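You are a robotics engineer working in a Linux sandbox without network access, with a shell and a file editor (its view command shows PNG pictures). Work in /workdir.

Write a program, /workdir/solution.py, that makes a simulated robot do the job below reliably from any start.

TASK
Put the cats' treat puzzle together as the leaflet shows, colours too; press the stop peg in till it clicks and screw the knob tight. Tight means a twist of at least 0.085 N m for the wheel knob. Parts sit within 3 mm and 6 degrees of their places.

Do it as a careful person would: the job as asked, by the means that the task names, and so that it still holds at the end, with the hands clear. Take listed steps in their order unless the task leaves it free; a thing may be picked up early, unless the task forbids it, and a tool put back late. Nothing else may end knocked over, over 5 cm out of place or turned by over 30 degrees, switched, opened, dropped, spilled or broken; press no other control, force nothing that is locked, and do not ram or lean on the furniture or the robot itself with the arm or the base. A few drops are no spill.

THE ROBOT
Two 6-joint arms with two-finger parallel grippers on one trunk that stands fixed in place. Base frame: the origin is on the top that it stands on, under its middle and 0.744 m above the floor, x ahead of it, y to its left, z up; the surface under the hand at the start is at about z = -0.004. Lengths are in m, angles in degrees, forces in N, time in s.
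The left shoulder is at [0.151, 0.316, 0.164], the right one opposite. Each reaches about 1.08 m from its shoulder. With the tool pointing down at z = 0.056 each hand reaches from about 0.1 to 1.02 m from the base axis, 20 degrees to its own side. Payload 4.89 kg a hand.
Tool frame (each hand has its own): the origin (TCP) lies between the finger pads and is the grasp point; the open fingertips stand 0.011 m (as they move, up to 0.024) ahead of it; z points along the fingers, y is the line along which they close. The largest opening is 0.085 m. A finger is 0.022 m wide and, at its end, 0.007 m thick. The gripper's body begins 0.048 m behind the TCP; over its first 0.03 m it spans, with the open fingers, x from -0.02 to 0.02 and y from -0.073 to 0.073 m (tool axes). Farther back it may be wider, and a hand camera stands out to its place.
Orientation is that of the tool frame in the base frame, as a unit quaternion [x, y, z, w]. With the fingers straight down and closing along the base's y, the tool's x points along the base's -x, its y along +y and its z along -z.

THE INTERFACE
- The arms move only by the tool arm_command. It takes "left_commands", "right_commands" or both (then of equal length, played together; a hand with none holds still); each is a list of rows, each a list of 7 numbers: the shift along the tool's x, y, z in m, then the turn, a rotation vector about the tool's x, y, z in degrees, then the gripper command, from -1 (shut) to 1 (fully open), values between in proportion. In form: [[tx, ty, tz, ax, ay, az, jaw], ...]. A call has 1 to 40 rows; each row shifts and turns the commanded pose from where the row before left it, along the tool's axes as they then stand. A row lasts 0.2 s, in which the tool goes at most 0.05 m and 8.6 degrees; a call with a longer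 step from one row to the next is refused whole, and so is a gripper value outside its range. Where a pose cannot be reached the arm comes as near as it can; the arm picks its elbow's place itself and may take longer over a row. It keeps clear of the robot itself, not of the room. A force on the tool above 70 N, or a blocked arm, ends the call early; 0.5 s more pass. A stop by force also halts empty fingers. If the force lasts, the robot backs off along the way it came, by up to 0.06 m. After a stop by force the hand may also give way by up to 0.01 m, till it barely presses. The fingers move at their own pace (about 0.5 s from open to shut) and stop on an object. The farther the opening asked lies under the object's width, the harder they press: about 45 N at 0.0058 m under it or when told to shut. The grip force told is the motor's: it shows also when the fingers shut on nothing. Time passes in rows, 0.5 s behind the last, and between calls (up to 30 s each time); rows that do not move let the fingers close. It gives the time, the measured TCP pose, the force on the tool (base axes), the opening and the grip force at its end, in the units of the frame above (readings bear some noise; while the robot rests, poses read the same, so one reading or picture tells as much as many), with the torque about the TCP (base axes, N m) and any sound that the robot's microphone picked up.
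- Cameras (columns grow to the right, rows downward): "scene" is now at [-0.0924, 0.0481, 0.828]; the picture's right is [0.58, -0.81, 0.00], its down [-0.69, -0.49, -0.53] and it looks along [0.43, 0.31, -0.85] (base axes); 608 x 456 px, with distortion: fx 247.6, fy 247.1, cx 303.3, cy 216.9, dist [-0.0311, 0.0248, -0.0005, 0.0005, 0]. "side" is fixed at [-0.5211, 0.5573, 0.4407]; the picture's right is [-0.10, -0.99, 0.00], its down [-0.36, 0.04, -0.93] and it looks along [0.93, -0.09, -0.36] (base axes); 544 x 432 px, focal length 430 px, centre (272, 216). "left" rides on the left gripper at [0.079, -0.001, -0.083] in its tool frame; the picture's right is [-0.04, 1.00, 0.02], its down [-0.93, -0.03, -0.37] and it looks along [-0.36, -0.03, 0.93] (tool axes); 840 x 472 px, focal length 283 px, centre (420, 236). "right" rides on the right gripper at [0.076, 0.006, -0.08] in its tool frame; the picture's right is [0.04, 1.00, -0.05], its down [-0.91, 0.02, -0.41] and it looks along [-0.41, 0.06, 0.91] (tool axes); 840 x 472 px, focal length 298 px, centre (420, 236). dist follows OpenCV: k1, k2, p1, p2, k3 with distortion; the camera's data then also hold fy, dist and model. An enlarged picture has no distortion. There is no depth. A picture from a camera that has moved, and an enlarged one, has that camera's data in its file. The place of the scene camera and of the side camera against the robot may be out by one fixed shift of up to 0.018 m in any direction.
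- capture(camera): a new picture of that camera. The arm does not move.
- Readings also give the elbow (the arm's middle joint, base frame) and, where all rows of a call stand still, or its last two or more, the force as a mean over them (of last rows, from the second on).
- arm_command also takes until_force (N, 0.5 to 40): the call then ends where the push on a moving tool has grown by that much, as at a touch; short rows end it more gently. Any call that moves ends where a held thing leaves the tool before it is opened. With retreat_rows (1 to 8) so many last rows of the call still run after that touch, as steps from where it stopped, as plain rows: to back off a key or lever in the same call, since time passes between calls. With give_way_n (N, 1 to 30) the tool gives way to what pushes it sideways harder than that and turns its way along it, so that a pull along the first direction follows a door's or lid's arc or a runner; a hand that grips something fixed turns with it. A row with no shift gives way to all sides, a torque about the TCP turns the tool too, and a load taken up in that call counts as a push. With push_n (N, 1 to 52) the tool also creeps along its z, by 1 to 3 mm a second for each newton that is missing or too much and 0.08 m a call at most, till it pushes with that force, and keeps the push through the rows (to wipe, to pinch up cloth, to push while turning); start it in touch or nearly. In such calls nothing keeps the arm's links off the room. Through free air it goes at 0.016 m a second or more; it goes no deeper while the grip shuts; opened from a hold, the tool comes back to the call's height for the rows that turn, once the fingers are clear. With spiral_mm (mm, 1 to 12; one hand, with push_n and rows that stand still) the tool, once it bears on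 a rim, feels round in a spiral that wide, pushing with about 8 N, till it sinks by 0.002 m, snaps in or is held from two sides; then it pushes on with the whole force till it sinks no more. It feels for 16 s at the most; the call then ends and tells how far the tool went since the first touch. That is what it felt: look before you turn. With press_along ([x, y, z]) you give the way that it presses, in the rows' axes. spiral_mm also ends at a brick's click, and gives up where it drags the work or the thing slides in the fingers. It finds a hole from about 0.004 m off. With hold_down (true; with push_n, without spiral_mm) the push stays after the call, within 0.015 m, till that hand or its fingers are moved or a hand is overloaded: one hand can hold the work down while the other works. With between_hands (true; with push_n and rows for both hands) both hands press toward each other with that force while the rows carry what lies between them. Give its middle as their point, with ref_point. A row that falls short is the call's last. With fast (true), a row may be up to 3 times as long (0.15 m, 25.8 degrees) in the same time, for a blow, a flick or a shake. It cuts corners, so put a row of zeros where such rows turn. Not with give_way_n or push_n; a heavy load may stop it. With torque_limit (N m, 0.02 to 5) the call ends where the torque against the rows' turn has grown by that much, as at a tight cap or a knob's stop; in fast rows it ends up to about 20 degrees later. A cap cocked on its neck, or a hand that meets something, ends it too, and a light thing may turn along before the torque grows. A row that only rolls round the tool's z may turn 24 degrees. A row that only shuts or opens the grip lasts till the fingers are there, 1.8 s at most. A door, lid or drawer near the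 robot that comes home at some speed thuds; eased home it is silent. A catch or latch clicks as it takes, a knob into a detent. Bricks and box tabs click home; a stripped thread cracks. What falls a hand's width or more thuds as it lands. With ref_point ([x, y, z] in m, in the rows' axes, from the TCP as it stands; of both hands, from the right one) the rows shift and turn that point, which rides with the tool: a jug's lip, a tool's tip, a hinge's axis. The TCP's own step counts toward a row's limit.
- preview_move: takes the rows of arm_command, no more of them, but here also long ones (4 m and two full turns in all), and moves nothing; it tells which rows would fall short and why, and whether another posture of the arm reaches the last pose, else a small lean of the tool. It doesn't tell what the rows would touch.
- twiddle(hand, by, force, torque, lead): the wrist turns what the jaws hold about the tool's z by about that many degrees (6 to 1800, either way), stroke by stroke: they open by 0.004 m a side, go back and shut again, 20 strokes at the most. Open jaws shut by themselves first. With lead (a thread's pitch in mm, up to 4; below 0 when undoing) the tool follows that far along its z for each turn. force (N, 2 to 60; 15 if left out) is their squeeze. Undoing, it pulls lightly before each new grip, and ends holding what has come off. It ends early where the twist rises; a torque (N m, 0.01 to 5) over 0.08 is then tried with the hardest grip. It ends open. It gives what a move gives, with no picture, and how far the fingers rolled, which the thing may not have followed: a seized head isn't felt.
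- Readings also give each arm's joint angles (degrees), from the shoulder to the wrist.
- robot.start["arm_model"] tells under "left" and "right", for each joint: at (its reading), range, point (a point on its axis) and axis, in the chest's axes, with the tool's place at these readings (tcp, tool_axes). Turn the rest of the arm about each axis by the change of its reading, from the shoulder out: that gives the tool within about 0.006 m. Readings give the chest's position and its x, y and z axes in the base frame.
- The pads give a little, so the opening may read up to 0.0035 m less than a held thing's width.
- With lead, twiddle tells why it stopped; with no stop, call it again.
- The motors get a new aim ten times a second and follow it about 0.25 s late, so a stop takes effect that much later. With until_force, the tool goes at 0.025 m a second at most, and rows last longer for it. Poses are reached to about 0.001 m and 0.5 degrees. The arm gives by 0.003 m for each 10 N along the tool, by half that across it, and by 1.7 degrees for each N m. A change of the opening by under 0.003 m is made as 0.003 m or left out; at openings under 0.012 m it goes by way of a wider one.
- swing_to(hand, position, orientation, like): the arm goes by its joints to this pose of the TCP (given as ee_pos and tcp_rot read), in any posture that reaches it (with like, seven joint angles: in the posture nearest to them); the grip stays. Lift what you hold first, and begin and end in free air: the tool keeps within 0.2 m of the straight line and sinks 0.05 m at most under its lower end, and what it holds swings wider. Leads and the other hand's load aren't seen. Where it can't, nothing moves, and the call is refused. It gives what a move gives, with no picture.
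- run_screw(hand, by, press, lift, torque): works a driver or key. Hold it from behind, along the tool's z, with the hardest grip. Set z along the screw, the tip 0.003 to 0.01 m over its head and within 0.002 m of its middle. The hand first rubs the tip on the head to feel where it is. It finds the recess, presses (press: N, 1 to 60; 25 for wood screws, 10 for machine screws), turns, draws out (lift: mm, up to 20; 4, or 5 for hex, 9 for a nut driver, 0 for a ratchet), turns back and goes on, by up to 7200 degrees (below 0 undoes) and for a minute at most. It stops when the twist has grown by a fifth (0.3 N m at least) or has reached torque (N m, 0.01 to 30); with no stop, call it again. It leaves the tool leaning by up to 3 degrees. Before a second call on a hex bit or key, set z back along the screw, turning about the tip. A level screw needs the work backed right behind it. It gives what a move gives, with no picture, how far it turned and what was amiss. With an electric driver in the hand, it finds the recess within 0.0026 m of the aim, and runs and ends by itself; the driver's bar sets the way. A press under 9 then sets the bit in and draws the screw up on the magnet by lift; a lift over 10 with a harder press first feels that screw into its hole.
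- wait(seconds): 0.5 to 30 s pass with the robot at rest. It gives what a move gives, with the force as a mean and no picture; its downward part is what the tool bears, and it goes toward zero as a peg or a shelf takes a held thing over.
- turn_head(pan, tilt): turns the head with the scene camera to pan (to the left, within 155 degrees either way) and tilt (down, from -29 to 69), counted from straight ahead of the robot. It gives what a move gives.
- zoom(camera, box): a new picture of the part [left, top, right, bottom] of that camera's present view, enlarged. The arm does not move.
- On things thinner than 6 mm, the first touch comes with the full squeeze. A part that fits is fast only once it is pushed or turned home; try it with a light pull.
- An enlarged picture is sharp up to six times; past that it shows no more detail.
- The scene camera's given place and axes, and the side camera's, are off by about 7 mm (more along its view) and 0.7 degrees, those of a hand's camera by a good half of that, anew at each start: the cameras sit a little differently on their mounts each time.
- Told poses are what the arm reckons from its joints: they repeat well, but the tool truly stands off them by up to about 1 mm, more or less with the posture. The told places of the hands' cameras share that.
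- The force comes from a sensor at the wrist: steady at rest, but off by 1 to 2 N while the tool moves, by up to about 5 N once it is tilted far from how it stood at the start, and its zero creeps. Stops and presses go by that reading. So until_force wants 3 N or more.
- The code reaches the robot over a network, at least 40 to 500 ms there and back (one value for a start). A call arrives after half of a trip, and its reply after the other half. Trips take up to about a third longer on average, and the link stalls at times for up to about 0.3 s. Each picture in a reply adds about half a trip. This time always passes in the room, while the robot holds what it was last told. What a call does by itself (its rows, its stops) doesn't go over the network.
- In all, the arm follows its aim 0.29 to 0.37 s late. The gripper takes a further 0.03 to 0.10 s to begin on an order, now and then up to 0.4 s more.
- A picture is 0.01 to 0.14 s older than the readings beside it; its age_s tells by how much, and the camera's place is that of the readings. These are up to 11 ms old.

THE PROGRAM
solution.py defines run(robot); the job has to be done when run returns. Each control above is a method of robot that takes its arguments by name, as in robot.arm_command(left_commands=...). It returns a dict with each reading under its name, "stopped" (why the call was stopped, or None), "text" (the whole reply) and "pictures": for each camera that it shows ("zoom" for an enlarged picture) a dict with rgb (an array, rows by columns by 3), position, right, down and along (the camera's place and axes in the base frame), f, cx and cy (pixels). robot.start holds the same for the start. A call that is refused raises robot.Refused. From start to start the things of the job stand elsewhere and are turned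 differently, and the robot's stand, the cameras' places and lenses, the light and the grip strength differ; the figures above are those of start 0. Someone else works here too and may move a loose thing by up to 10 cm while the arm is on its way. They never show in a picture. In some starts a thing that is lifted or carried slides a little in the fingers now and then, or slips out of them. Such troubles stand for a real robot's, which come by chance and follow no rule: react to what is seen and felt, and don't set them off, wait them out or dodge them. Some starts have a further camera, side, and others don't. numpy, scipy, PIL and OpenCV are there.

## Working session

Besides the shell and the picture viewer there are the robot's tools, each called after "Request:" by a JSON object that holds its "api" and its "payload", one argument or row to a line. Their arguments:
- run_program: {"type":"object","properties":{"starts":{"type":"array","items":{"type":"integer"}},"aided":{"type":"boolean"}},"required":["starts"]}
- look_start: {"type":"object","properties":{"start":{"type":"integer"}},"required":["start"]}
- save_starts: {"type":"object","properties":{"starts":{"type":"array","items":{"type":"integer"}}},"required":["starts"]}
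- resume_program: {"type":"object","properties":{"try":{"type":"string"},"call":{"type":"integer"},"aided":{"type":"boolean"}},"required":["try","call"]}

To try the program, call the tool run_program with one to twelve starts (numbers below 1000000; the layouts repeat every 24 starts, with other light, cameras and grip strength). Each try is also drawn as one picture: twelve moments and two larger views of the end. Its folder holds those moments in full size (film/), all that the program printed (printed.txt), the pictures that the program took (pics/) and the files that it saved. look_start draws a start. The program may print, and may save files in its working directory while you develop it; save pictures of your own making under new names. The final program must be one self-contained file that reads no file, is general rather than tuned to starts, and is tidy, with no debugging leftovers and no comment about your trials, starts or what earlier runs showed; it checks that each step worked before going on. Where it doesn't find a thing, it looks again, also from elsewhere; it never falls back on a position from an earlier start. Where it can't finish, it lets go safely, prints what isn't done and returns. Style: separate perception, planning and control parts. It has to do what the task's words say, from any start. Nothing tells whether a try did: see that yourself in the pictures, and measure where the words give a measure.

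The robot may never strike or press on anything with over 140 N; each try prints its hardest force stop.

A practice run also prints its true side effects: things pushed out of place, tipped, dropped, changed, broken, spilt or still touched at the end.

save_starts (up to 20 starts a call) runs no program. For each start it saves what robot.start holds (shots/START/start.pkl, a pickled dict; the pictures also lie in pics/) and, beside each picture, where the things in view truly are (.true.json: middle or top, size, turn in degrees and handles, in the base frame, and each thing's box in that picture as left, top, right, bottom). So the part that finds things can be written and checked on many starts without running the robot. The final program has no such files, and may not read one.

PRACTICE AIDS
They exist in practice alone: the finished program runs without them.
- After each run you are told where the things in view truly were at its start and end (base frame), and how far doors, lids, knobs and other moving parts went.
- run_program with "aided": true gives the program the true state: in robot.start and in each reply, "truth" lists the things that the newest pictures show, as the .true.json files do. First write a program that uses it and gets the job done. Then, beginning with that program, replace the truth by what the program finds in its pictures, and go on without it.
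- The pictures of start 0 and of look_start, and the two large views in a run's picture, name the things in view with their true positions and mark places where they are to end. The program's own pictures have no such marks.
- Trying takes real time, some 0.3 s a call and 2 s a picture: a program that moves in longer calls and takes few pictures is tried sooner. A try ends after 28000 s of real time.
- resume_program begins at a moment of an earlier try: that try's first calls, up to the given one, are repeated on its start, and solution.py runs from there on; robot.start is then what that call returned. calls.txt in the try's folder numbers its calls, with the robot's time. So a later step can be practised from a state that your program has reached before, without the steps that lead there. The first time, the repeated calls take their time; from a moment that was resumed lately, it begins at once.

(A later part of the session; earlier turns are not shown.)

```bash
cd /workdir && cat src/00_head.py src/10_model.py src/24_parts.py
```

```text
"""Assembles the cats' treat puzzle by sight and touch."""
import itertools
import re
from collections import Counter
from contextlib import suppress
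from dataclasses import dataclass, field, replace

import cv2
import numpy as np
from scipy import ndimage
from scipy.optimize import least_squares, minimize
from scipy.sparse.csgraph import dijkstra
from scipy.spatial import ConvexHull
from scipy.spatial.transform import Rotation

MM = 0.001
X, Y, Z = np.eye(3)


class Setback(Exception):
    """A step did not work out; the job may try it again."""


# ======================================================================================
# Geometry
# ======================================================================================

def unit(v):
    return v / np.maximum(np.linalg.norm(v, axis=-1, keepdims=True), 1e-12)


def wrap(angle, period=360.0):
    return (angle + period / 2) % period - period / 2


def turn(axis, degrees):
    return Rotation.from_rotvec(np.radians(degrees) * np.asarray(axis, float)).as_matrix()


def pose(position=(0, 0, 0), axes=np.eye(3)):
    frame = np.eye(4)
    frame[:3, :3], frame[:3, 3] = axes, position
    return frame


def upright(position, yaw=0.0):
    return pose(position, turn(Z, yaw))


def small_pose(six):
    """Pose from a shift in mm and a rotation vector in degrees."""
    return pose(np.asarray(six[:3]) * MM, cv2.Rodrigues(np.radians(six[3:6]))[0])


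def inverse(frame):
    return pose(-frame[:3, :3].T @ frame[:3, 3], frame[:3, :3].T)


def shifted(frame, shift):
    return pose(frame[:3, 3] + shift, frame[:3, :3])


def apply(frame, points):
    return np.asarray(points, float) @ frame[:3, :3].T + frame[:3, 3]


def heading(vector):
    return np.degrees(np.arctan2(vector[1], vector[0]))


def yaw_of(frame):
    return heading(frame[:3, 0])


def lean_of(frame):
    return np.degrees(np.arccos(np.clip(frame[2, 2], -1, 1)))


def gap(a, b):
    """Distance and angle between two poses."""
    cosine = (np.trace(a[:3, :3].T @ b[:3, :3]) - 1) / 2
    return np.linalg.norm(a[:3, 3] - b[:3, 3]), np.degrees(np.arccos(np.clip(cosine, -1, 1)))


def straight(a, b, step=0.04, angle=8.0):
    """Poses along the straight way from a (left out) to b."""
    distance, swing = gap(a, b)
    count = int(max(1, np.ceil(distance / step), np.ceil(swing / angle)))
    spin = Rotation.from_matrix(a[:3, :3].T @ b[:3, :3]).as_rotvec()
    return [pose(a[:3, 3] + (b[:3, 3] - a[:3, 3]) * k, a[:3, :3] @ cv2.Rodrigues(spin * k)[0])
            for k in np.arange(1, count + 1) / count]


# ======================================================================================
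# What the puzzle looks like, in mm for a board 300 mm long; the true scale is measured
# ======================================================================================

def ring(radius, z, centre=(0, 0), count=48):
    a = np.arange(count) * 2 * np.pi / count
    return np.c_[centre[0] + radius * np.cos(a), centre[1] + radius * np.sin(a), np.full(count, z)]


def lathe(*profile):
    """Corner points of a convex round solid, from (radius, height) pairs."""
    return np.vstack([ring(radius, z) for radius, z in profile])


def slab(length, width, corner, low, high):
    """Corner points of a plate with rounded corners."""
    return np.vstack([ring(corner, z, (i * (length / 2 - corner), j * (width / 2 - corner)), 16)
                      for z in (low, high) for i in (-1, 1) for j in (-1, 1)])


@dataclass(eq=False)
class Shape:
    """A kind of part; its origin is the middle of the face that it stands on."""
    name: str
    solids: list          # convex pieces
    grip_width: float
    grip_low: float       # how far down the fingertips go
    period: float = 0.0   # degrees after which it looks the same again; 0 if it is round
    hole: tuple = None    # centre, radius, and lower and upper end of the lit wall of a hole in its top
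    bare: int = 0         # how many of its lowest pieces do not have its colour
    falls: tuple = ()     # axis and angle of each way in which it can lie when it is not upright
    tipping: float = 30.0  # degrees of lean from which it surely drops back on its foot

    def __post_init__(self):
        self.points = np.vstack(self.solids)
        self.height = self.points[:, 2].max()
        self.radius = np.linalg.norm(self.points[:, :2], axis=1).max()


SLIDER = Shape("slider", [slab(50, 44, 5, 0.4, 5.6), slab(48, 28, 5, 6, 12.6), lathe((8, 13), (8, 20)),
                          lathe((8, 20), (9.5, 22), (9.5, 32), (7.5, 34))], 19, 20, 180,
               falls=((X, 115), (Y, 95), (Y, 127)), tipping=42)
CUP = Shape("cup", [lathe((20.5, 0), (23, 2.5), (23, 29), (22, 30))], 46, 18, hole=((0, 0), 20, 5, 30),
            falls=((Y, 90), (Y, 180)))
DOME = Shape("dome", [lathe((17, 0), (19.4, 2.5), (19.4, 6)),
                      lathe((25, 6), (25, 9), (21.5, 14), (16.5, 17.5), (7, 21)),
                      lathe((7, 21), (8.5, 23.5), (8.5, 31.5), (7.6, 33.5), (5.5, 34.5))], 17, 22.5,
             falls=((Y, 126),), tipping=42)
PEG = Shape("stop peg", [lathe((5.5, 0), (7, 2), (7, 12)), lathe((10, 12), (10, 28), (8, 30))], 20, 19.5, bare=1,
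            falls=((Y, 90), (Y, 180)), tipping=0)
WHEEL = Shape("wheel", [lathe((40, 0), (40, 5), (39, 6)), lathe((12, 6), (12, 17), (11, 18))], 24, 8.5, 360,
              hole=((26, 0), 9, 5.5, 6))
KNOB = Shape("knob", [lathe((10.5, 0), (10.5, 3)), lathe((13.2, 3), (13.2, 12)),
                      lathe((12, 12), (9.5, 15), (5, 16.5), (0.5, 17))], 27, 3, falls=((Y, 90), (Y, 180)))
SHAPES = {"red": (SLIDER, DOME), "yellow": (SLIDER, DOME), "blue": (SLIDER, DOME), "green": (WHEEL,),
          "steel": (CUP,), "black": (PEG, KNOB)}

BOARD_SIZE = np.array([300.0, 190.0, 26.0])
WELLS = [(-115.0, 45.0), (-45.0, 45.0), (25.0, 45.0)]
WELL_RADIUS, WELL_DEPTH = 23.5, 12.0
TRACK_Y = -50.0
SLIDER_STOPS = [(-94.5, TRACK_Y), (-44.0, TRACK_Y), (6.5, TRACK_Y)]
TRACK_ENTRY = (81.0, TRACK_Y)
RAIL_ENDS, RAIL_OUTER, RAIL_INNER, RAIL_HEIGHT = (-148.0, 50.0), 31.2, 14.6, 12.0
PEG_HOLE, PEG_HOLE_RADIUS, PEG_DEPTH, CATCH_DEPTH = (62.0, TRACK_Y), 7.2, 12.0, 8.0
STUD, STUD_HEIGHT, AXLE_HEIGHT, THREAD_LENGTH = (102.0, 45.0), 27.5, 18.5, 5.0
TREAT_HOLE_OFFSET, TREAT_HOLE_RADIUS = 26.0, 9.0
DOME_DEPTH = 6.0

# The leaflet is measured in its own width; its origin is the middle of its lower edge.
LEAFLET_LEAN, LEAFLET_HEIGHT, LEAFLET_DEPTH = 60.0, 0.73, 0.46
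PLAN_MIDDLE, PLAN_LENGTH = (0.3025, 0.116, 0.0), 0.261  # the finished puzzle, drawn from above
LEAFLET_PRINT = [  # how dark its print is, from afar
    " ::::...::.:.: :                ",
    " ..::::.:.:::..:                ",
    ".     .::     .::     :..     *.",
    "      ...     ... ..  ...     . ",
    "  *:.      :::.. :::::..::::::. ",
    " *####*:  ::::::::::::::**:::::.",
    " ######: .**#*:::***#*:::***#::.",
    "  .:*##   .::**: ..::::. .::*:: ",
    "      .      ..:     .:.    ... ",
    "..    .#:     ... #.#.*::    .#.",
    " .......         ..             ",
    ".::::::: .::..   .:**     .:.   ",
    ".**:#:::.:::::.. ::::...*:###   ",
    ".**:::::.:***::..***::..:::*:.  ",
    " .:::::.  ..::.   .:::..:::::.  ",
    "   .....            ....::...   ",
    "..    .#  .#:.       ..:::....  ",
    "          *#####:.   :########  ",
    "    .    *#####*###  :########  ",
    ".::.:    #########:  :#######*  ",
    ".:::::.   :*######   *#######*  ",
    ".:::::.      ..*#:   *#######*  ",
    ".:::::..........................",
]


def placed_solids(solids, frame, scale):
    return [apply(frame, solid * scale) for solid in solids]


@dataclass(eq=False)
class Part:
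    shape: Shape
    colour: str
    frame: np.ndarray
    score: float = 1.0
    fitted: bool = False  # whether it has been set down at its place on the board
    sunk: float = 0.0     # mm of it that are down in a hole

    @property
    def position(self):
        return self.frame[:3, 3]

    @property
    def name(self):
        return f"{self.colour} {self.shape.name}"

    @property
    def toppled(self):
        return lean_of(self.frame) > 45

    @property
    def period(self):
        """Degrees about the vertical after which it looks the same again."""
        return self.shape.period if abs(self.frame[2, 2]) > 0.98 else 360.0

    def middle(self, scale):
        return apply(self.frame, Z * self.shape.height * scale / 2)

    def pieces(self, coloured=False):
        """Its convex pieces, or only those that have its colour, as far as they are not down in a hole."""
        return [np.maximum(solid, (-np.inf, -np.inf, self.sunk))
                for solid in self.shape.solids[self.shape.bare * coloured:] if solid[:, 2].max() > self.sunk]

    def solids(self, scale, coloured=False):
        return placed_solids(self.pieces(coloured), self.frame, scale)


def resting(shape, scale, place, axes):
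    """The pose of a part that has the given axes and touches a flat, with its middle over a place."""
    offset = np.r_[axes[:2, 2] * shape.height / 2, (shape.points @ axes[2]).min()]
    return pose(place - offset * scale, axes)


@dataclass
class Scene:
    """All that is known of the table. The board's origin is the middle of its top face."""
    table: float = 0.0
    scale: float = MM
    board: np.ndarray = None
    leaflet: np.ndarray = None
    leaflet_width: float = 0.0
    edges: list = field(default_factory=list)   # of the table, as (point, inward normal)
    parts: list = field(default_factory=list)

    @property
    def walls(self):
        """The table is open on the side that the leaflet faces; its other edges count as walls."""
        return [(point, normal) for point, normal in self.edges if normal @ self.leaflet[:3, 1] < 0.7]

    def from_edge(self, points):
        """How far inside of the table's edges points lie."""
        return np.min([(points - point) @ normal for point, normal in self.edges] + [points[..., 0] * 0 + 1], axis=0)

    def on_board(self, place, height=0.0, yaw=0.0):
        return self.board @ upright(np.array([*place, height]) * self.scale, yaw)


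# ======================================================================================
# Perception: the loose parts
# ======================================================================================

ON_A_FLAT = np.array([5, 5, 0.3, 0.05, 0.05, 8])
TOPPLED = np.array([5, 5, 0.5, 2, 2, 8])
IN_A_FIRM_GRIP = np.array([0.5, 0.4, 0.5, 0.3, 0.5, 1])
IN_A_LOOSE_GRIP = np.array([3, 0.5, 3, 0.5, 6, 3])


def likeness(colour):
    """A measure that is higher on a part of this colour than on the table or the board."""
    if colour == "black":
        return darkness
    if colour == "steel":
        return whiteness
    return lambda rgb: chroma(rgb) @ np.float32(HUES[colour])


def outline(view, part, scale):
    """The edges along which a part stands out against what is behind it, hidden ones included."""
    hulls = []
    for solid in part.pieces(coloured=True):
        pixels = view.project(apply(part.frame, solid * scale))
        order = cv2.convexHull(np.float32(pixels), returnPoints=False)[:, 0]
        order = np.r_[order, order[0]]
        hulls.append((solid[order], pixels[order], unit(np.diff(pixels[order], axis=0))[:, ::-1] * [1, -1]))
    spacing = part.shape.radius * scale / view.pixel_size(part.position) / 14
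    rows = []
    for points, pixels, normals in hulls:
        along = np.r_[0, np.cumsum(np.linalg.norm(np.diff(pixels, axis=0), axis=1))]
        marks = np.arange(spacing / 2, along[-1], spacing)
        row = np.c_[np.stack([np.interp(marks, along, column) for column in np.c_[points, pixels].T], 1),
                    normals[np.searchsorted(along, marks) - 1]]
        for _, corners, outward in hulls:
            row = row[(row[:, 3:5] @ outward.T - (corners[1:] * outward).sum(1)).max(1) > -0.02 * spacing]
        rows.append(np.delete(row, [3, 4], axis=1))
    if part.shape.hole:
        rows.append(hole_outline(view, part, scale))
    rows = np.vstack(rows)
    return Edges(view, rows[:, :3], view.project(apply(part.frame, rows[:, :3] * scale)), rows[:, 3:])


def hole_outline(view, part, scale):
    """Rows of point and normal along the opening that a view has through a part's hole."""
    centre, radius, low, high = part.shape.hole
    eye = apply(inverse(part.frame), view.position) / scale
    rows = []
    for near, far in ((high, low), (low, high)):
        edge = round_edge(centre, radius, near, 32)
        through = eye + (edge[:, :3] - eye) * (far - eye[2]) / (near - eye[2])
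        edges = projected(view, part.frame, scale, edge[np.linalg.norm(through[:, :2] - centre, axis=1) < radius])
        rows.append(np.c_[edges.points, -edges.normals])
    return np.vstack(rows)


def match_outline(view, guesses, scale, radius):
    """Of several guesses at one part, each shifted by up to radius, the one that fits the picture best."""
    centre = guesses[0].middle(scale)
    step = max(0.0008, radius / 16, view.pixel_size(centre) * 0.7)
    sigma = max(0.8, 0.8 * step / view.pixel_size(centre))
    slopes = view.slopes(guesses[0].colour, likeness(guesses[0].colour), sigma)
    ticks = np.arange(-int(radius / step), int(radius / step) + 1) * step
    shifts = np.array([(x, y, 0) for x in ticks for y in ticks if np.hypot(x, y) <= radius])
    offsets = view.project(centre + shifts) - view.project(centre)
    results = []
    for guess in guesses:
        edges = outline(view, guess, scale)
        met = sample(slopes, edges.pixels + offsets[:, None])
        scores = -(met * edges.normals).sum((1, 2)) / np.maximum(met.any(-1).sum(1), 0.6 * len(edges))
        results.append(replace(guess, frame=shifted(guess.frame, shifts[scores.argmax()]), score=scores.max()))
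    return max(results, key=lambda part: part.score)


def fit_part(view, part, scale, spread, pivot=None, reaches=(0.002, 0.001, 0.0007)):
    """The part moved onto its edges in a view, scored by the share of them that is there.

    spread tells by how many mm and degrees it may be off along and about the axes of pivot.
    """
    pivot = pose(part.middle(scale)) if pivot is None else pivot
    rest, change = inverse(pivot) @ part.frame, np.zeros(6)
    pixel = view.pixel_size(part.middle(scale))
    for reach in reaches:
        edges = outline(view, part, scale)
        shown = edges.only(view.shows(edges.pixels))
        found = shown.snapped(likeness(part.colour), max(1.5, reach / pixel))

        def errors(change, found=found, width=max(0.4, reach / pixel / 5)):
            misses = found.misfit(pivot @ small_pose(change * spread) @ rest, scale)
            return np.r_[0.5 * softened(misses, width), change]
        change = least_squares(errors, change, max_nfev=20).x
        part = replace(part, frame=pivot @ small_pose(change * spread) @ rest)
    agreeing = np.abs(found.misfit(part.frame, scale)) < max(0.7, 0.0005 / pixel)
    return replace(part, score=agreeing.sum() / max(len(shown), 0.4 * len(edges)))


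def fit_in_hand(view, part, scale, tool):
    """A held part as a view shows it, and whether that is how it was thought to sit in the fingers."""
    pivot = tool @ pose(Z * 0.018)
    firm = fit_part(view, part, scale, IN_A_FIRM_GRIP, pivot)
    loose = fit_part(view, part, scale, IN_A_LOOSE_GRIP, pivot, (0.006, 0.004, 0.002, 0.001, 0.0007))
    return (firm, True) if firm.score > max(0.55, loose.score - 0.15) else (loose, False)


def turned(part, scale, yaw):
    """The part, turned about the vertical through its middle."""
    middle = part.middle(scale)
    return replace(part, frame=upright(middle, yaw) @ shifted(part.frame, -middle))


def turned_guesses(part, scale, step=10.0):
    return [turned(part, scale, yaw) for yaw in np.arange(0, max(part.period, step), step)]


def bare_pixels(view, part, scale):
    """Mask of what a view shows of the pieces of a part that do not have its colour."""
    coloured = part.solids(scale, coloured=True)
    bare = view.cover(part.solids(scale)[:-len(coloured)]) & view.clear
    return bare if (view.position - part.position) @ part.frame[:3, 2] < 0 else bare & ~view.cover(coloured, 1)


def plausibility(view, part, scale):
    """A part's score, raised if it is upright, and if bare wood shows where it should."""
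    wood = view.image[bare_pixels(view, part, scale)] if part.shape.bare else []
    evidence = np.clip(np.median(warmth(wood)) - 0.25, -0.15, 0.15) if len(wood) > 12 else 0.0
    return part.score + evidence + 0.08 * (not part.toppled)


def has_its_colour(view, part, scale):
    solids = part.solids(scale, coloured=True)
    margin = max(1, int(0.0015 / view.pixel_size(part.position)))
    inside = view.image[view.cover(solids) & view.clear & ~bare_pixels(view, part, scale)]
    around = view.image[view.cover(solids, 3 * margin) & view.clear & ~view.cover(solids, margin)]
    if min(len(inside), len(around)) < 12:
        return False
    measure = likeness(part.colour)
    contrast = np.percentile(measure(inside), 75) - np.median(measure(around))
    if part.colour in HUES:
        return hue_of(inside) == part.colour and contrast > 0.2
    return hue_of(inside) is None and contrast > 0.1


def unobstructed(view, part, scene):
    """The view with all that stands between the camera and a part counted as unseen."""
    scale, middle = scene.scale, part.middle(scene.scale)
    solids = placed_solids([BOARD_SLAB] + BOARD_FITTINGS[:2], scene.board, scale) + [leaflet_solid(scene)]
    for other in scene.parts:
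        if 0.008 < np.linalg.norm(other.middle(scale) - middle) < 0.13:
            solids += placed_solids(other.shape.solids, other.frame, scale)
    points = np.vstack(part.solids(scale))[::5] + Z * MM
    rays = points + unit(view.position - points) * np.arange(0.002, 0.1, 0.003)[:, None, None]

    def blocks(solid):
        inside = rays[((rays > solid.min(0)) & (rays < solid.max(0))).all(-1)]
        faces = ConvexHull(solid).equations
        return (inside @ faces[:, :3].T + faces[:, 3] < 0).all(1).any()
    return view.hiding([solid for solid in solids if blocks(solid)])


def identify(view, guesses, scale, radius):
    """Of several guesses at a part, the one that an enlarged view shows within radius of its place; or None."""
    found = [fit_part(view, match_outline(view, turned_guesses(guess, scale), scale, radius), scale,
                      TOPPLED if guess.toppled else ON_A_FLAT) for guess in guesses]
    best = max(found, key=lambda part: plausibility(view, part, scale))
    identify.last = best  # DEV
    return best if best.score > 0.6 and has_its_colour(view, best, scale) else None


def is_bare(view, place):
    """Whether a view shows nothing but the table's top about a place."""
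    pixels = view.project(place + np.vstack([ring(radius, 0) for radius in np.arange(0.004, 0.05, 0.004)]))
    colours = sample(blur(view.image, 1.5), pixels)[view.shows(pixels)]
    return (len(colours) > 0.5 * len(pixels) and np.percentile(np.abs(chroma(colours)), 99) < 0.3
            and np.ptp(np.percentile(brightness(colours), (2, 98))) < 0.8)


def blobs(view, scene, colour, on_board):
    """Yields the pixel, and the level of the flat under it, of each patch that stands out in a colour."""
    scale, level = scene.scale, scene.table + 0.012
    plan = view.as_plan(pose([*view.position[:2], level]), min(0.7, 1.6 * (view.position[2] - level)), 0.003)
    places = plan.on_level(np.dstack(np.indices(plan.size)[::-1]), level)
    pixels = view.project(places)
    beside = sample(np.float32(view.cover([apply(scene.board, BOARD_SLAB * scale)], 2)), pixels) == 0
    on_top = sample(np.float32(view.cover([apply(scene.board, BOARD_SLAB * [1, 1, 0] * scale)])), pixels) == 1
    for ground, height in ((plan.clear & beside & (scene.from_edge(places) > 0.01), scene.table),
                           (plan.clear & on_top & on_board, scene.board[2, 3])):
        values = likeness(colour)(plan.image)
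        if colour == "steel":
            values = cv2.morphologyEx(np.where(ground, values, values.min()), cv2.MORPH_CLOSE, disc(8))
        size = 2.0 if colour == "black" else 5.0
        response = (blur_within(values, ground, size) - blur_within(values, ground, 3 * size)) * ground
        yield from ((pixels[row, column], height) for row, column in peaks_of(response, 13, 8, 0.06))


def guesses_at(view, scale, pixel, level, shape, colour):
    """Yields a part in each way in which it can rest on a level, placed so that it is seen at a pixel."""
    for axis, angle in ((Z, 0), *shape.falls):
        part = Part(shape, colour, resting(shape, scale, 0 * Z, turn(axis, angle)))
        place = view.on_level(pixel, level + 0.85 * part.middle(scale)[2])
        yield replace(part, frame=shifted(part.frame, [*place[:2], level]))


def spot_parts(view, scene, colour, shapes, astray=False, expected=()):
    """For each spot in a wide view that may show a part of these shapes, the best guesses; the likeliest first.

    Parts stand upright on the table unless they have gone astray.
    """
    scale, spots = scene.scale, []
    view = view.hiding([leaflet_solid(scene)])
    free = view.hiding([solid for part in scene.parts for solid in part.solids(scale)])
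    groups = [(free, [guess for shape in shapes for guess in guesses_at(view, scale, pixel, level, shape, colour)
                      if astray or not guess.toppled])
              for pixel, level in blobs(free, scene, colour, astray)] + [(view, [part]) for part in expected]
    for seen, guesses in groups:
        found = [match_outline(seen, turned_guesses(guess, scale, 20), scale, 0.016) for guess in guesses]
        found = [replace(part, score=plausibility(seen, part, scale)) for part in found
                 if part.score > 0.36 and has_its_colour(seen, part, scale)]
        if found and max(part.score for part in found) > 0.46:
            spots.append(sorted(found, key=lambda part: -part.score))
    return sorted(spots, key=lambda guesses: -guesses[0].score)
```

```bash
cd /workdir && cat src/41_space.py src/44_plan.py
```

```text
def fingertip(opening):
    """How far the fingertips stand ahead of the TCP; they swing forward as the jaws shut."""
    return np.sqrt(0.0575 ** 2 - (opening / 2 - 0.0057) ** 2) - 0.033


def hand_spheres(opening):
    """Rows of x, y, z, radius in the tool frame that cover the gripper and its camera."""
    tip, half = fingertip(opening), opening / 2
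    finger = [(x, half + 0.004, tip - back, 0.0045) for x in (-0.007, 0.007) for back in (0.0045, 0.013, 0.022)]
    finger += [(0, half + 0.008, tip - 0.036, 0.013), (0, half + 0.019, tip - 0.050, 0.016),
               (0, half / 2 + 0.033, -0.050, 0.020), (0, 0.050, -0.075, 0.022)]
    body = [(0, 0, -0.085, 0.040), (0, 0, -0.120, 0.044), (-0.052, 0, -0.110, 0.024),
            (0.060, 0, -0.112, 0.014), (0.087, 0, -0.096, 0.026)]
    return np.array(finger + [(x, -y, z, r) for x, y, z, r in finger] + body)


def box(frame, half, margin=0.0):
    """Signed distance to a box, as a function of points; likewise the three below."""
    into = inverse(frame)

    def distance(points):
        over = np.abs(apply(into, points)) - half
        return np.linalg.norm(np.maximum(over, 0), axis=-1) + np.minimum(over.max(-1), 0) - margin
    return distance


def drum(frame, radius, half_height, margin=0.0):
    into = inverse(frame)

    def distance(points):
        local = apply(into, points)
        wide, high = np.hypot(local[..., 0], local[..., 1]) - radius, np.abs(local[..., 2]) - half_height
        return np.hypot(np.maximum(wide, 0), np.maximum(high, 0)) + np.minimum(np.maximum(wide, high), 0) - margin
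    return distance


def rod(a, b, radius):
    a, along = np.array(a, float), np.subtract(b, a)

    def distance(points):
        share = np.clip((points - a) @ along / (along @ along), 0, 1)
        return np.linalg.norm(points - a - share[..., None] * along, axis=-1) - radius
    return distance


def convex(normals, points_on_faces, margin=0.0):
    normals = np.array(normals, float)
    offsets = (normals * points_on_faces).sum(1)
    return lambda points: (points @ normals.T - offsets).max(-1) - margin


MAST = [((0, 0, 0), (0, 0, 0.022), 0.056), ((-0.095, -0.012, 0.085), (0.068, -0.012, 0.085), 0.017),
        ((-0.095, 0.012, 0.085), (0.068, 0.012, 0.085), 0.017), ((0, 0, 0.09), (-0.11, 0, 0.75), 0.022)]
HEAD = ((-0.13, 0, 0.74), (-0.13, 0, 0.86), 0.10)
LINK_RADII = (0.066, 0.050, 0.064, 0.042, 0.048, 0.048)


class Body:
    """The room that one arm takes up."""

    def __init__(self, kinematics):
        self.kinematics = kinematics
        self.column = (kinematics.base * [1, 1, 0], kinematics.base, 0.074)
        self.plate = (pose(kinematics.base * [1, 1, 0]), np.array([0.095, 0.095, 0.008]))

    def rods(self, angles):
        """The links of one posture as (end, end, radius)."""
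        joints, tools = self.kinematics.skeleton(angles)
        palm, left, right, camera = apply(tools[0], [(0, 0, -0.09), (0, 0.04, -0.03), (0, -0.04, -0.03),
                                                     (0.085, 0, -0.095)])
        joints = [joint[0] for joint in joints] + [palm]
        return [self.column, *zip(joints, joints[1:], LINK_RADII + (0.044,)), (left, right, 0.055),
                (palm, camera, 0.03)]

    def spheres(self, angles, extra):
        """Centres and radii for the upper links, and the same for the wrist with the spheres of extra."""
        (base, shoulder, elbow, inner, first, second, centre), tools = self.kinematics.skeleton(angles)
        flange = tools[:, :3, 3] - 0.155 * tools[:, :3, 2]
        upper = [(chain(base, shoulder, 3)[:, 1:], 0), (chain(shoulder, elbow, 8)[:, 1:-1], 1),
                 (chain(elbow, inner, 3), 2), (chain(inner, first, 9)[:, 1:-1], 3)]
        wrist = [(chain(first, second, 4), 4), (chain(second, centre, 3)[:, 1:], 5),
                 (chain(centre, flange, 3)[:, 1:], 3)]
        carried = np.einsum("nij,mj->nmi", tools[:, :3, :3], extra[:, :3]) + tools[:, None, :3, 3]

        def gather(links):
            return (np.hstack([points for points, _ in links]),
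                    np.concatenate([np.full(points.shape[1], LINK_RADII[k]) for points, k in links]))
        return gather(upper), gather(wrist), (carried, extra[:, 3])


class Space:
    """Tells how much room one arm has at tool poses, over and above the safety margins."""

    def __init__(self, scene, body, other, other_angles=None, without=None):
        self.body, self.kinematics, self.table = body, body.kinematics, scene.table
        others = [other.column] if other_angles is None else other.rods(other_angles)
        self.tall = [rod(a, b, r + 0.012) for a, b, r in MAST + [HEAD] + others]
        self.tall += [convex([normal], [point], 0.015) for point, normal in scene.walls]
        self.low = [convex([Z], [Z * scene.table], -0.003), rod(*body.column[:2], body.column[2] + 0.012),
                    box(*body.plate, 0.002), box(*other.plate, 0.002)]
        if scene.leaflet is not None:
            self.tall.append(self._leaflet(scene))
        if scene.board is not None:
            self.low += self._board(scene)
        for part in scene.parts:
            if part is not without:
                self.low += self._part(part, scene.scale)

    @staticmethod
    def _leaflet(scene):
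        face = turn(X, LEAFLET_LEAN)
        normals = np.array([face[:, 2], X, -X, Y, Z]) @ scene.leaflet[:3, :3].T
        points = np.array([0 * X, X / 2, -X / 2, Y * LEAFLET_DEPTH, face[:, 1] * LEAFLET_HEIGHT])
        return convex(normals, apply(scene.leaflet, points * scene.leaflet_width), 0.012)

    @staticmethod
    def _board(scene):
        s = scene.scale
        rails = np.array([np.ptp(RAIL_ENDS) / 2, RAIL_OUTER, RAIL_HEIGHT])
        return [box(scene.on_board((0, 0), -BOARD_SIZE[2] / 2), BOARD_SIZE * s / 2),
                box(scene.on_board((np.mean(RAIL_ENDS), TRACK_Y)), rails * s),
                drum(scene.on_board(STUD), 5 * s, STUD_HEIGHT * s)]

    @staticmethod
    def _part(part, scale):
        pieces = []
        for solid in part.shape.solids:
            low, high = solid.min(0) * scale, solid.max(0) * scale
            frame, half = part.frame @ pose((low + high) / 2), (high - low) / 2
            margin = 0.0 if part.fitted else 0.003
            is_round = abs(half[0] - half[1]) < MM
            pieces.append(drum(frame, half[0], half[2], margin) if is_round else box(frame, half, margin))
        return pieces

    def gaps(self, poses, opening, load=None):
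        """Clearance in m at each pose, from each tall thing, each low thing and the arm itself; -1 out of reach."""
        angles = self.kinematics.solve(poses)
        fine = self.kinematics.slack(angles) > 2.0
        gaps = np.full((len(angles), len(self.tall) + len(self.low) + 1), -1.0)
        if fine.any():
            extra = hand_spheres(opening) if load is None else np.vstack([hand_spheres(opening), load])
            upper, wrist, hand = self.body.spheres(angles[fine], extra)
            outer = np.hstack([wrist[0], hand[0]]), np.r_[wrist[1] + 0.012, hand[1]]
            whole = np.hstack([upper[0], outer[0]]), np.r_[upper[1] + 0.012, outer[1]]
            own = np.linalg.norm(outer[0][:, :, None] - upper[0][:, None, :7], axis=-1)
            gaps[fine] = np.stack([(distance(whole[0]) - whole[1]).min(1) for distance in self.tall]
                                  + [(distance(outer[0]) - outer[1]).min(1) for distance in self.low]
                                  + [(own - outer[1][:, None] - upper[1][:7]).min((1, 2)) - 0.008], 1)
        return gaps

    def room(self, poses, opening):
        return self.gaps(poses, opening).min(1)

    def swing(self, a, b):
        """Poses along the way that turns each joint evenly from pose a to pose b."""
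        start, end = self.kinematics.solve([a, b])
        if np.isnan(start + end).any():
            return [b]
        dense = self.kinematics.skeleton(np.linspace(start, end, 400))[1]
        steps = np.maximum(np.linalg.norm(np.diff(dense[:, :3, 3], axis=0), axis=1) / 0.020,
                           np.degrees(np.linalg.norm(np.diff(dense[:, :3, :3], axis=0), axis=(1, 2))) / 5.0)
        covered = np.cumsum(steps)
        marks = np.linspace(0, covered[-1], int(covered[-1]) + 2)[1:-1]
        return list(dense[np.searchsorted(covered, marks) + 1]) + [b]

    def tucked(self, azimuth, height, reach=0.36, roll=0.0):
        """Pose with the hand pointing down, drawn in near the arm's base."""
        kin = self.kinematics
        position = kin.base * [1, 1, 0] + turn(Z, azimuth) @ [reach, kin.wrist_offset, height]
        return pose(position, downward(azimuth - kin.side * roll))

    def _stops_near(self, end):
        """Poses by which the hand may leave or come to an end of its way."""
        angles = self.kinematics.solve(end)[0]
        back = unit(end[:3, 2] * [-1, -1, 0]) if end[2, 2] > -0.99 else end[:3, 0]
        exits = [end, shifted(end, back * 0.07), shifted(end, back * 0.14), end @ pose(-0.1 * Z)]
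        levels = self.table + np.array([0.08, 0.12, 0.17, 0.25, 0.34, 0.44])
        raised = [shifted(p, Z * (level - p[2, 3])) for p in exits[:3] for level in levels if level > p[2, 3] + 0.01]
        drawn_in = [self.tucked(self.kinematics.side * angles[0], level, reach, angles[5])
                    for level in levels[1:] for reach in (0.22, 0.3, 0.4, 0.55)]
        return exits[1:] + raised + drawn_in

    def routes(self, start, goal, opening, load=None):
        """Yields free ways from start to goal, the shortest first."""
        ends = self.gaps([start, goal], opening, load)
        if ends[1, 0] < -0.5:
            return
        ends[ends < -0.5] = 0.0

        def free(poses):
            away = np.linalg.norm(np.array(poses)[:, None, :3, 3] - [start[:3, 3], goal[:3, 3]], axis=-1)
            needed = np.minimum(0.016, (ends - 0.002 + 0.04 * away[..., None]).min(1))
            needed = np.minimum(needed, 0.003 + 0.15 * away.min(1, keepdims=True))
            return (self.gaps(poses, opening, load) >= needed).all(1)
        stops = np.array(self._stops_near(start) + self._stops_near(goal))
        stops = np.array([start, goal, *stops[free(stops)]])
        angles = self.kinematics.solve(stops)
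        length = (np.linalg.norm(stops[:, None, :3, 3] - stops[:, :3, 3], axis=-1) + 0.02
                  + np.linalg.norm(angles[:, None] - angles, axis=-1) * 0.001)
        legs = {}
        for _ in range(1500):
            cost, after = dijkstra(length, indices=1, return_predecessors=True)
            if np.isinf(cost[0]):
                return
            order = [0]
            while order[-1] != 1:
                order.append(after[order[-1]])
            pairs = list(zip(order, order[1:]))
            for a, b in pairs:
                if (a, b) not in legs:
                    legs[a, b] = self.swing(stops[a], stops[b])
                    if not free(legs[a, b]).all():
                        break
            else:
                yield [p for pair in pairs for p in legs[pair][1::2] + legs[pair][-1:] * 2]
                a, b = max(pairs, key=lambda pair: length[pair])
            length[a, b] = length[b, a] = 0


def downward(yaw, tilt=0.0):
    """Tool axes with the fingers down; a positive tilt lifts the camera's side."""
    return turn(Z, yaw) @ np.diag([-1.0, 1.0, -1.0]) @ turn(Y, tilt)


# ======================================================================================
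# Planning: steps and grips
# ======================================================================================

WIDE_OPEN = 0.085
STAND_OFF = pose(-0.07 * Z)      # from a grip back to where the hand looks at the part
LIFT = 0.008                     # how far a part is lifted straight off the table
HOVER = 0.014                    # how far over its mouth a part is lined up
SPINS = np.arange(0.0, 360.0, 15.0)
TILTS = (0, 15, -15, 30, -30, 45, -45, 60)
PLAY = (0.016, 0.008)            # how much wider than a part the jaws stand to take it, and to let it go


@dataclass(eq=False)
class Step:
    """One part and its place on the board; heights are those of its foot over the board, in mm."""
    shape: Shape
    colour: str
    place: tuple
    height: float    # once it is home
    mouth: float     # where it first meets what takes it
    part: Part = None
    done: bool = False

    @property
    def name(self):
        return f"{self.colour} {self.shape.name}"

    def seat(self, scene):
        return scene.on_board(self.place, self.height)

    def landing(self, scene):
        """Where the hand sets the part down."""
        if self.shape is SLIDER:
            return scene.on_board(TRACK_ENTRY)
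        heights = {PEG: -CATCH_DEPTH, KNOB: AXLE_HEIGHT + THREAD_LENGTH}
        return scene.on_board(self.place, heights.get(self.shape, self.height))

    def sunk_at(self, scene, frame):
        """How many mm of the part are out of sight when it has got as far as frame."""
        if self.shape is SLIDER:
            return RAIL_HEIGHT if gap(frame, self.landing(scene))[0] > 0.04 else 0.0
        return 0.0 if self.place == STUD else self.mouth - (frame - scene.board)[2, 3] / scene.scale

    def stages(self, scene):
        """The part as it would be at points of its way from its landing to its seat."""
        frames = [self.landing(scene)] * (self.shape is SLIDER) + straight(self.landing(scene), self.seat(scene), 0.025)
        return [Part(self.shape, self.colour, frame, fitted=True, sunk=self.sunk_at(scene, frame)) for frame in frames]

    def note(self, scene, frame):
        """Records how far the part has got on the board."""
        self.part.frame, self.part.fitted, self.part.sunk = frame, True, self.sunk_at(scene, frame)


def assembly_steps(slider_colours, dome_colours):
    """The steps in the leaflet's order."""
    rim = CUP.height - WELL_DEPTH
    return ([Step(SLIDER, colour, stop, 0.0, 0.0) for colour, stop in zip(slider_colours, SLIDER_STOPS)]
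            + [Step(PEG, "black", PEG_HOLE, -PEG_DEPTH, 0.0)]
            + [Step(CUP, "steel", well, -WELL_DEPTH, 0.0) for well in WELLS]
            + [Step(DOME, colour, well, rim - DOME_DEPTH, rim) for colour, well in zip(dome_colours, WELLS)]
            + [Step(WHEEL, "green", STUD, 0.0, STUD_HEIGHT), Step(KNOB, "black", STUD, AXLE_HEIGHT, STUD_HEIGHT)])


def grip_on(shape, scale, spin, tilt):
    """The tool's pose in the frame of a part that it grips across its axis."""
    axes, slant = downward(spin, tilt), np.sin(np.radians(tilt))
    aside = 0.008 * np.clip(slant / 0.7, -1, 1)
    tips = Z * (shape.grip_low * scale + (0.011 - abs(aside)) * abs(slant)) + axes[:, 0] * aside
    return pose(tips - axes[:, 2] * fingertip(shape.grip_width * scale), axes)


def load_spheres(part_in_tool, shape, scale):
    """Rows of x, y, z, radius in the tool frame that outline a held part."""
    points = np.vstack([ring(shape.radius - 4, 4, count=10), ring(shape.radius / 2.5, 4, count=4),
                        ring(shape.grip_width / 2 - 4, shape.height - 4, count=6)])
    return np.c_[apply(part_in_tool, points * scale), np.full(len(points), 4 * scale)]


def merit(space, tools, opening):
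    """How well the arm can work at each tool pose; negative where it cannot."""
    tools = np.array(tools)
    on_the_way = np.vstack([tools, tools @ pose(-0.03 * Z), tools @ STAND_OFF, pose(Z * LIFT) @ tools])
    room = space.room(on_the_way, opening).reshape(4, -1).min(0)
    angles = np.nan_to_num(space.kinematics.solve(tools))
    ease = np.clip(space.kinematics.slack(angles), 0, 25) / 25 + (180 - np.abs(angles[:, 5])) / 900
    wide = np.clip(space.gaps(tools, opening)[:, :len(space.tall)].min(1), 0, 0.05) / 0.05
    return np.where(room > 0, np.minimum(room, 0.005) / 0.005 + ease + wide, -100.0)


def best_of(choices, merits, count=3):
    return [choices[k] for k in np.argsort(merits)[::-1][:count] if merits[k] > 0]


@dataclass
class Grip:
    """How a part is taken."""
    tool: np.ndarray     # in the part's frame
    width: float
    yaw: float = 0.0     # how the part is to be turned against its landing
    lean: float = 0.0    # how it is to lean if it is put down on the table


def transfers(space, scale, part, landing=None, tilts=TILTS):
    """Yields grips with which an arm can take an upright part and set it down on landing, the most upright first."""
    width, yaws = part.shape.grip_width * scale, SPINS[None] - SPINS[:, None]
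    for tilt in tilts:
        grips = np.array([grip_on(part.shape, scale, spin, tilt) for spin in SPINS])
        merits = merit(space, part.frame @ grips, width + PLAY[0])[:, None]
        if landing is not None and merits.max() > 0:
            askew = yaws % (part.shape.period or SPINS[1]) != 0
            merits = merits + merit(space, landing @ grips, width + PLAY[1]) - 100 * askew
        for k in best_of(range(len(SPINS)), merits.max(1)):
            yield Grip(grips[k], width, yaws[k, merits[k].argmax()])


def grip_across(part, scale, axes):
    """The grip with the given tool axes across a part's widest section, as far from its foot as the ground allows."""
    points = apply(part.frame, part.shape.points * scale)
    across = (points - part.position) @ axes[:, 1]
    width, middle = np.ptp(across), points[np.abs(across) > across.max() - 0.0008].mean(0)
    for aside in np.linspace(0.007, -0.007, 8) * np.sign(axes[:, 0] @ part.frame[:3, 2]):
        tips = middle + axes @ (aside, 0, 0.005)
        if tips[2] - 0.011 * abs(axes[2, 0]) > points[:, 2].min() + 0.002:
            break
    return Grip(inverse(part.frame) @ pose(tips - axes[:, 2] * fingertip(width), axes), width)


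def rightings(space, scale, part):
    """Yields grips with which an arm can stand a toppled part up, or lay it on its side if it is upside down.

    After them come those that only serve to move it as it lies.
    """
    lean, others = lean_of(part.frame), []
    spins, aim = (SPINS, 90.0) if lean > 160 else (heading(part.frame[:3, 2]) + np.array([0, 180]), 0.0)
    for tilt in (45, 60, -30, -45, 30, 0, 15, -15):
        grips = [grip_across(part, scale, downward(spin, tilt)) for spin in spins]
        for grip in best_of(grips, merit(space, [part.frame @ g.tool for g in grips], grips[0].width + PLAY[0])):
            grip.lean = aim
            if lean_of(set_down_axes(inverse(grip.tool), aim)) < aim + part.shape.tipping + 5:
                yield grip
            else:
                others.append((abs(tilt), replace(grip, lean=lean)))
    yield from (grip for _, grip in sorted(others, key=lambda other: other[0]))


def set_down_axes(part_in_tool, lean, yaw=0.0):
    """The axes of a held part when the tool, at some yaw, tilts it as near to a lean as it can."""
    upright_at = np.degrees(np.arctan2(part_in_tool[0, 2], -part_in_tool[2, 2]))
    tilt = np.clip(upright_at - lean * np.sign(upright_at), min(TILTS), max(TILTS))
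    return downward(yaw, tilt) @ part_in_tool[:3, :3]


def is_handy(space, scale, part):
    """Whether an arm could easily take a part from above or, if it is toppled, stand it up."""
    if part.toppled:
        return sum(grip.lean < lean_of(part.frame) - 30 for grip in rightings(space, scale, part)) >= 2
    grips = np.array([grip_on(part.shape, scale, spin, 0) for spin in SPINS[::3]])
    return (merit(space, part.frame @ grips, part.shape.grip_width * scale + PLAY[0]) > 0).mean() > 0.7


def cages(space, scale, slider, seat):
    """Yields grips that cage a slider's knob from the front and the back all along its way, the most upright first."""
    way = np.array([slider] + straight(slider, seat, 0.03))
    for tilt in TILTS:
        grips = [grip_on(SLIDER, scale, spin, tilt) for spin in (90, 270)]
        merits = [merit(space, way @ grip, SLIDER.grip_width * scale + PLAY[1]).min() for grip in grips]
        yield from (Grip(grip, SLIDER.grip_width * scale) for grip in best_of(grips, merits))


def presses(space, frame, height):
    """Yields grips that put the shut fingertips on the top of a part, the most upright first."""
    for tilt in (0, 8, -8, 16, -16, 25, -25):
        corner = np.array([-0.009 * np.sign(tilt), 0, fingertip(0.0)])
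        grips = np.array([pose(Z * height, downward(spin, tilt)) @ pose(-corner) for spin in SPINS])
        yield from (Grip(grip, 0.0) for grip in best_of(grips, merit(space, frame @ grips, 0.0)))


def spare_places(scene, part, near):
    """Places on the table with room for a part and for the fingers round it, the nearest first."""
    ticks = np.arange(-0.42, 0.43, 0.035)
    places = np.array([(x, y, 0) for x in ticks for y in ticks]) + scene.on_board((0, 0), -BOARD_SIZE[2])[:3, 3]
    spare = box(scene.board, BOARD_SIZE * [0.5, 0.5, 2] * scene.scale)(places)
    spare = np.minimum(spare, scene.from_edge(places) - 0.04)
    for other in scene.parts:
        if other is not part:
            spare = np.minimum(spare, np.linalg.norm(places - other.position, axis=1) - other.shape.radius * MM)
    places = places[spare > part.shape.radius * MM + 0.025]
    return places[np.argsort(np.linalg.norm(places - near, axis=1))]


def calibration_poses(space, scene):
    """Groups of tool poses from which to see the board; in the first one, only the wrist's roll differs."""
    kinematics, middle = space.kinematics, scene.board[:3, 3]
    outward = unit((middle - kinematics.base) * [1, 1, 0])
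    for out, high in itertools.product((0, 0.04, 0.08, -0.04, 0.12, -0.1, -0.18, -0.26, -0.34), (0.15, 0.2, 0.28)):
        angles = np.repeat(kinematics.solve(pose(middle + outward * out + Z * high, downward(0))), 4, axis=0)
        angles[:, 5] = 135, 45, -45, -135
        rolls = kinematics.skeleton(np.nan_to_num(angles))[1]
        if space.room(rolls, WIDE_OPEN).min() > 0.02:
            axes = [downward(yaw_of(scene.board) + spin, tilt) for spin, tilt in ((0, 35), (90, 0), (180, 35))]
            singles = [pose(middle + outward * out - a[:, 2] * (high - 0.03), a) for a in axes]
            return [list(rolls)] + [[tool] for tool, room in zip(singles, space.room(singles, WIDE_OPEN))
                                    if room > 0.02]
    raise Setback("the board cannot be seen from near enough")


def reading_poses(space, scene):
    """Tool poses from which to read the leaflet's plan."""
    middle = leaflet_plan(scene)[0][:3, 3]
    tools = [pose(middle, downward(yaw_of(scene.leaflet) + spin, tilt)) @ pose(-Z * distance)
             for distance in (0.25, 0.35) for spin, tilt in ((90, -15), (90, 0), (50, -25), (130, -25), (-90, 30))]
    return [tool for tool, room in zip(tools, space.room(tools, WIDE_OPEN)) if room > 0.015]


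def lookouts(space):
    """Tool poses from which to look over the table."""
    tools = [space.tucked(azimuth, height, reach, roll) for azimuth in range(-120, 121, 20)
             for height, reach in ((0.28, 0.22), (0.18, 0.32), (0.28, 0.42), (0.18, 0.52), (0.25, 0.66))
             for roll in (-150, -75, 0, 75, 150)]
    return [tool for tool, room in zip(tools, space.room(tools, WIDE_OPEN)) if room > 0.025]
```

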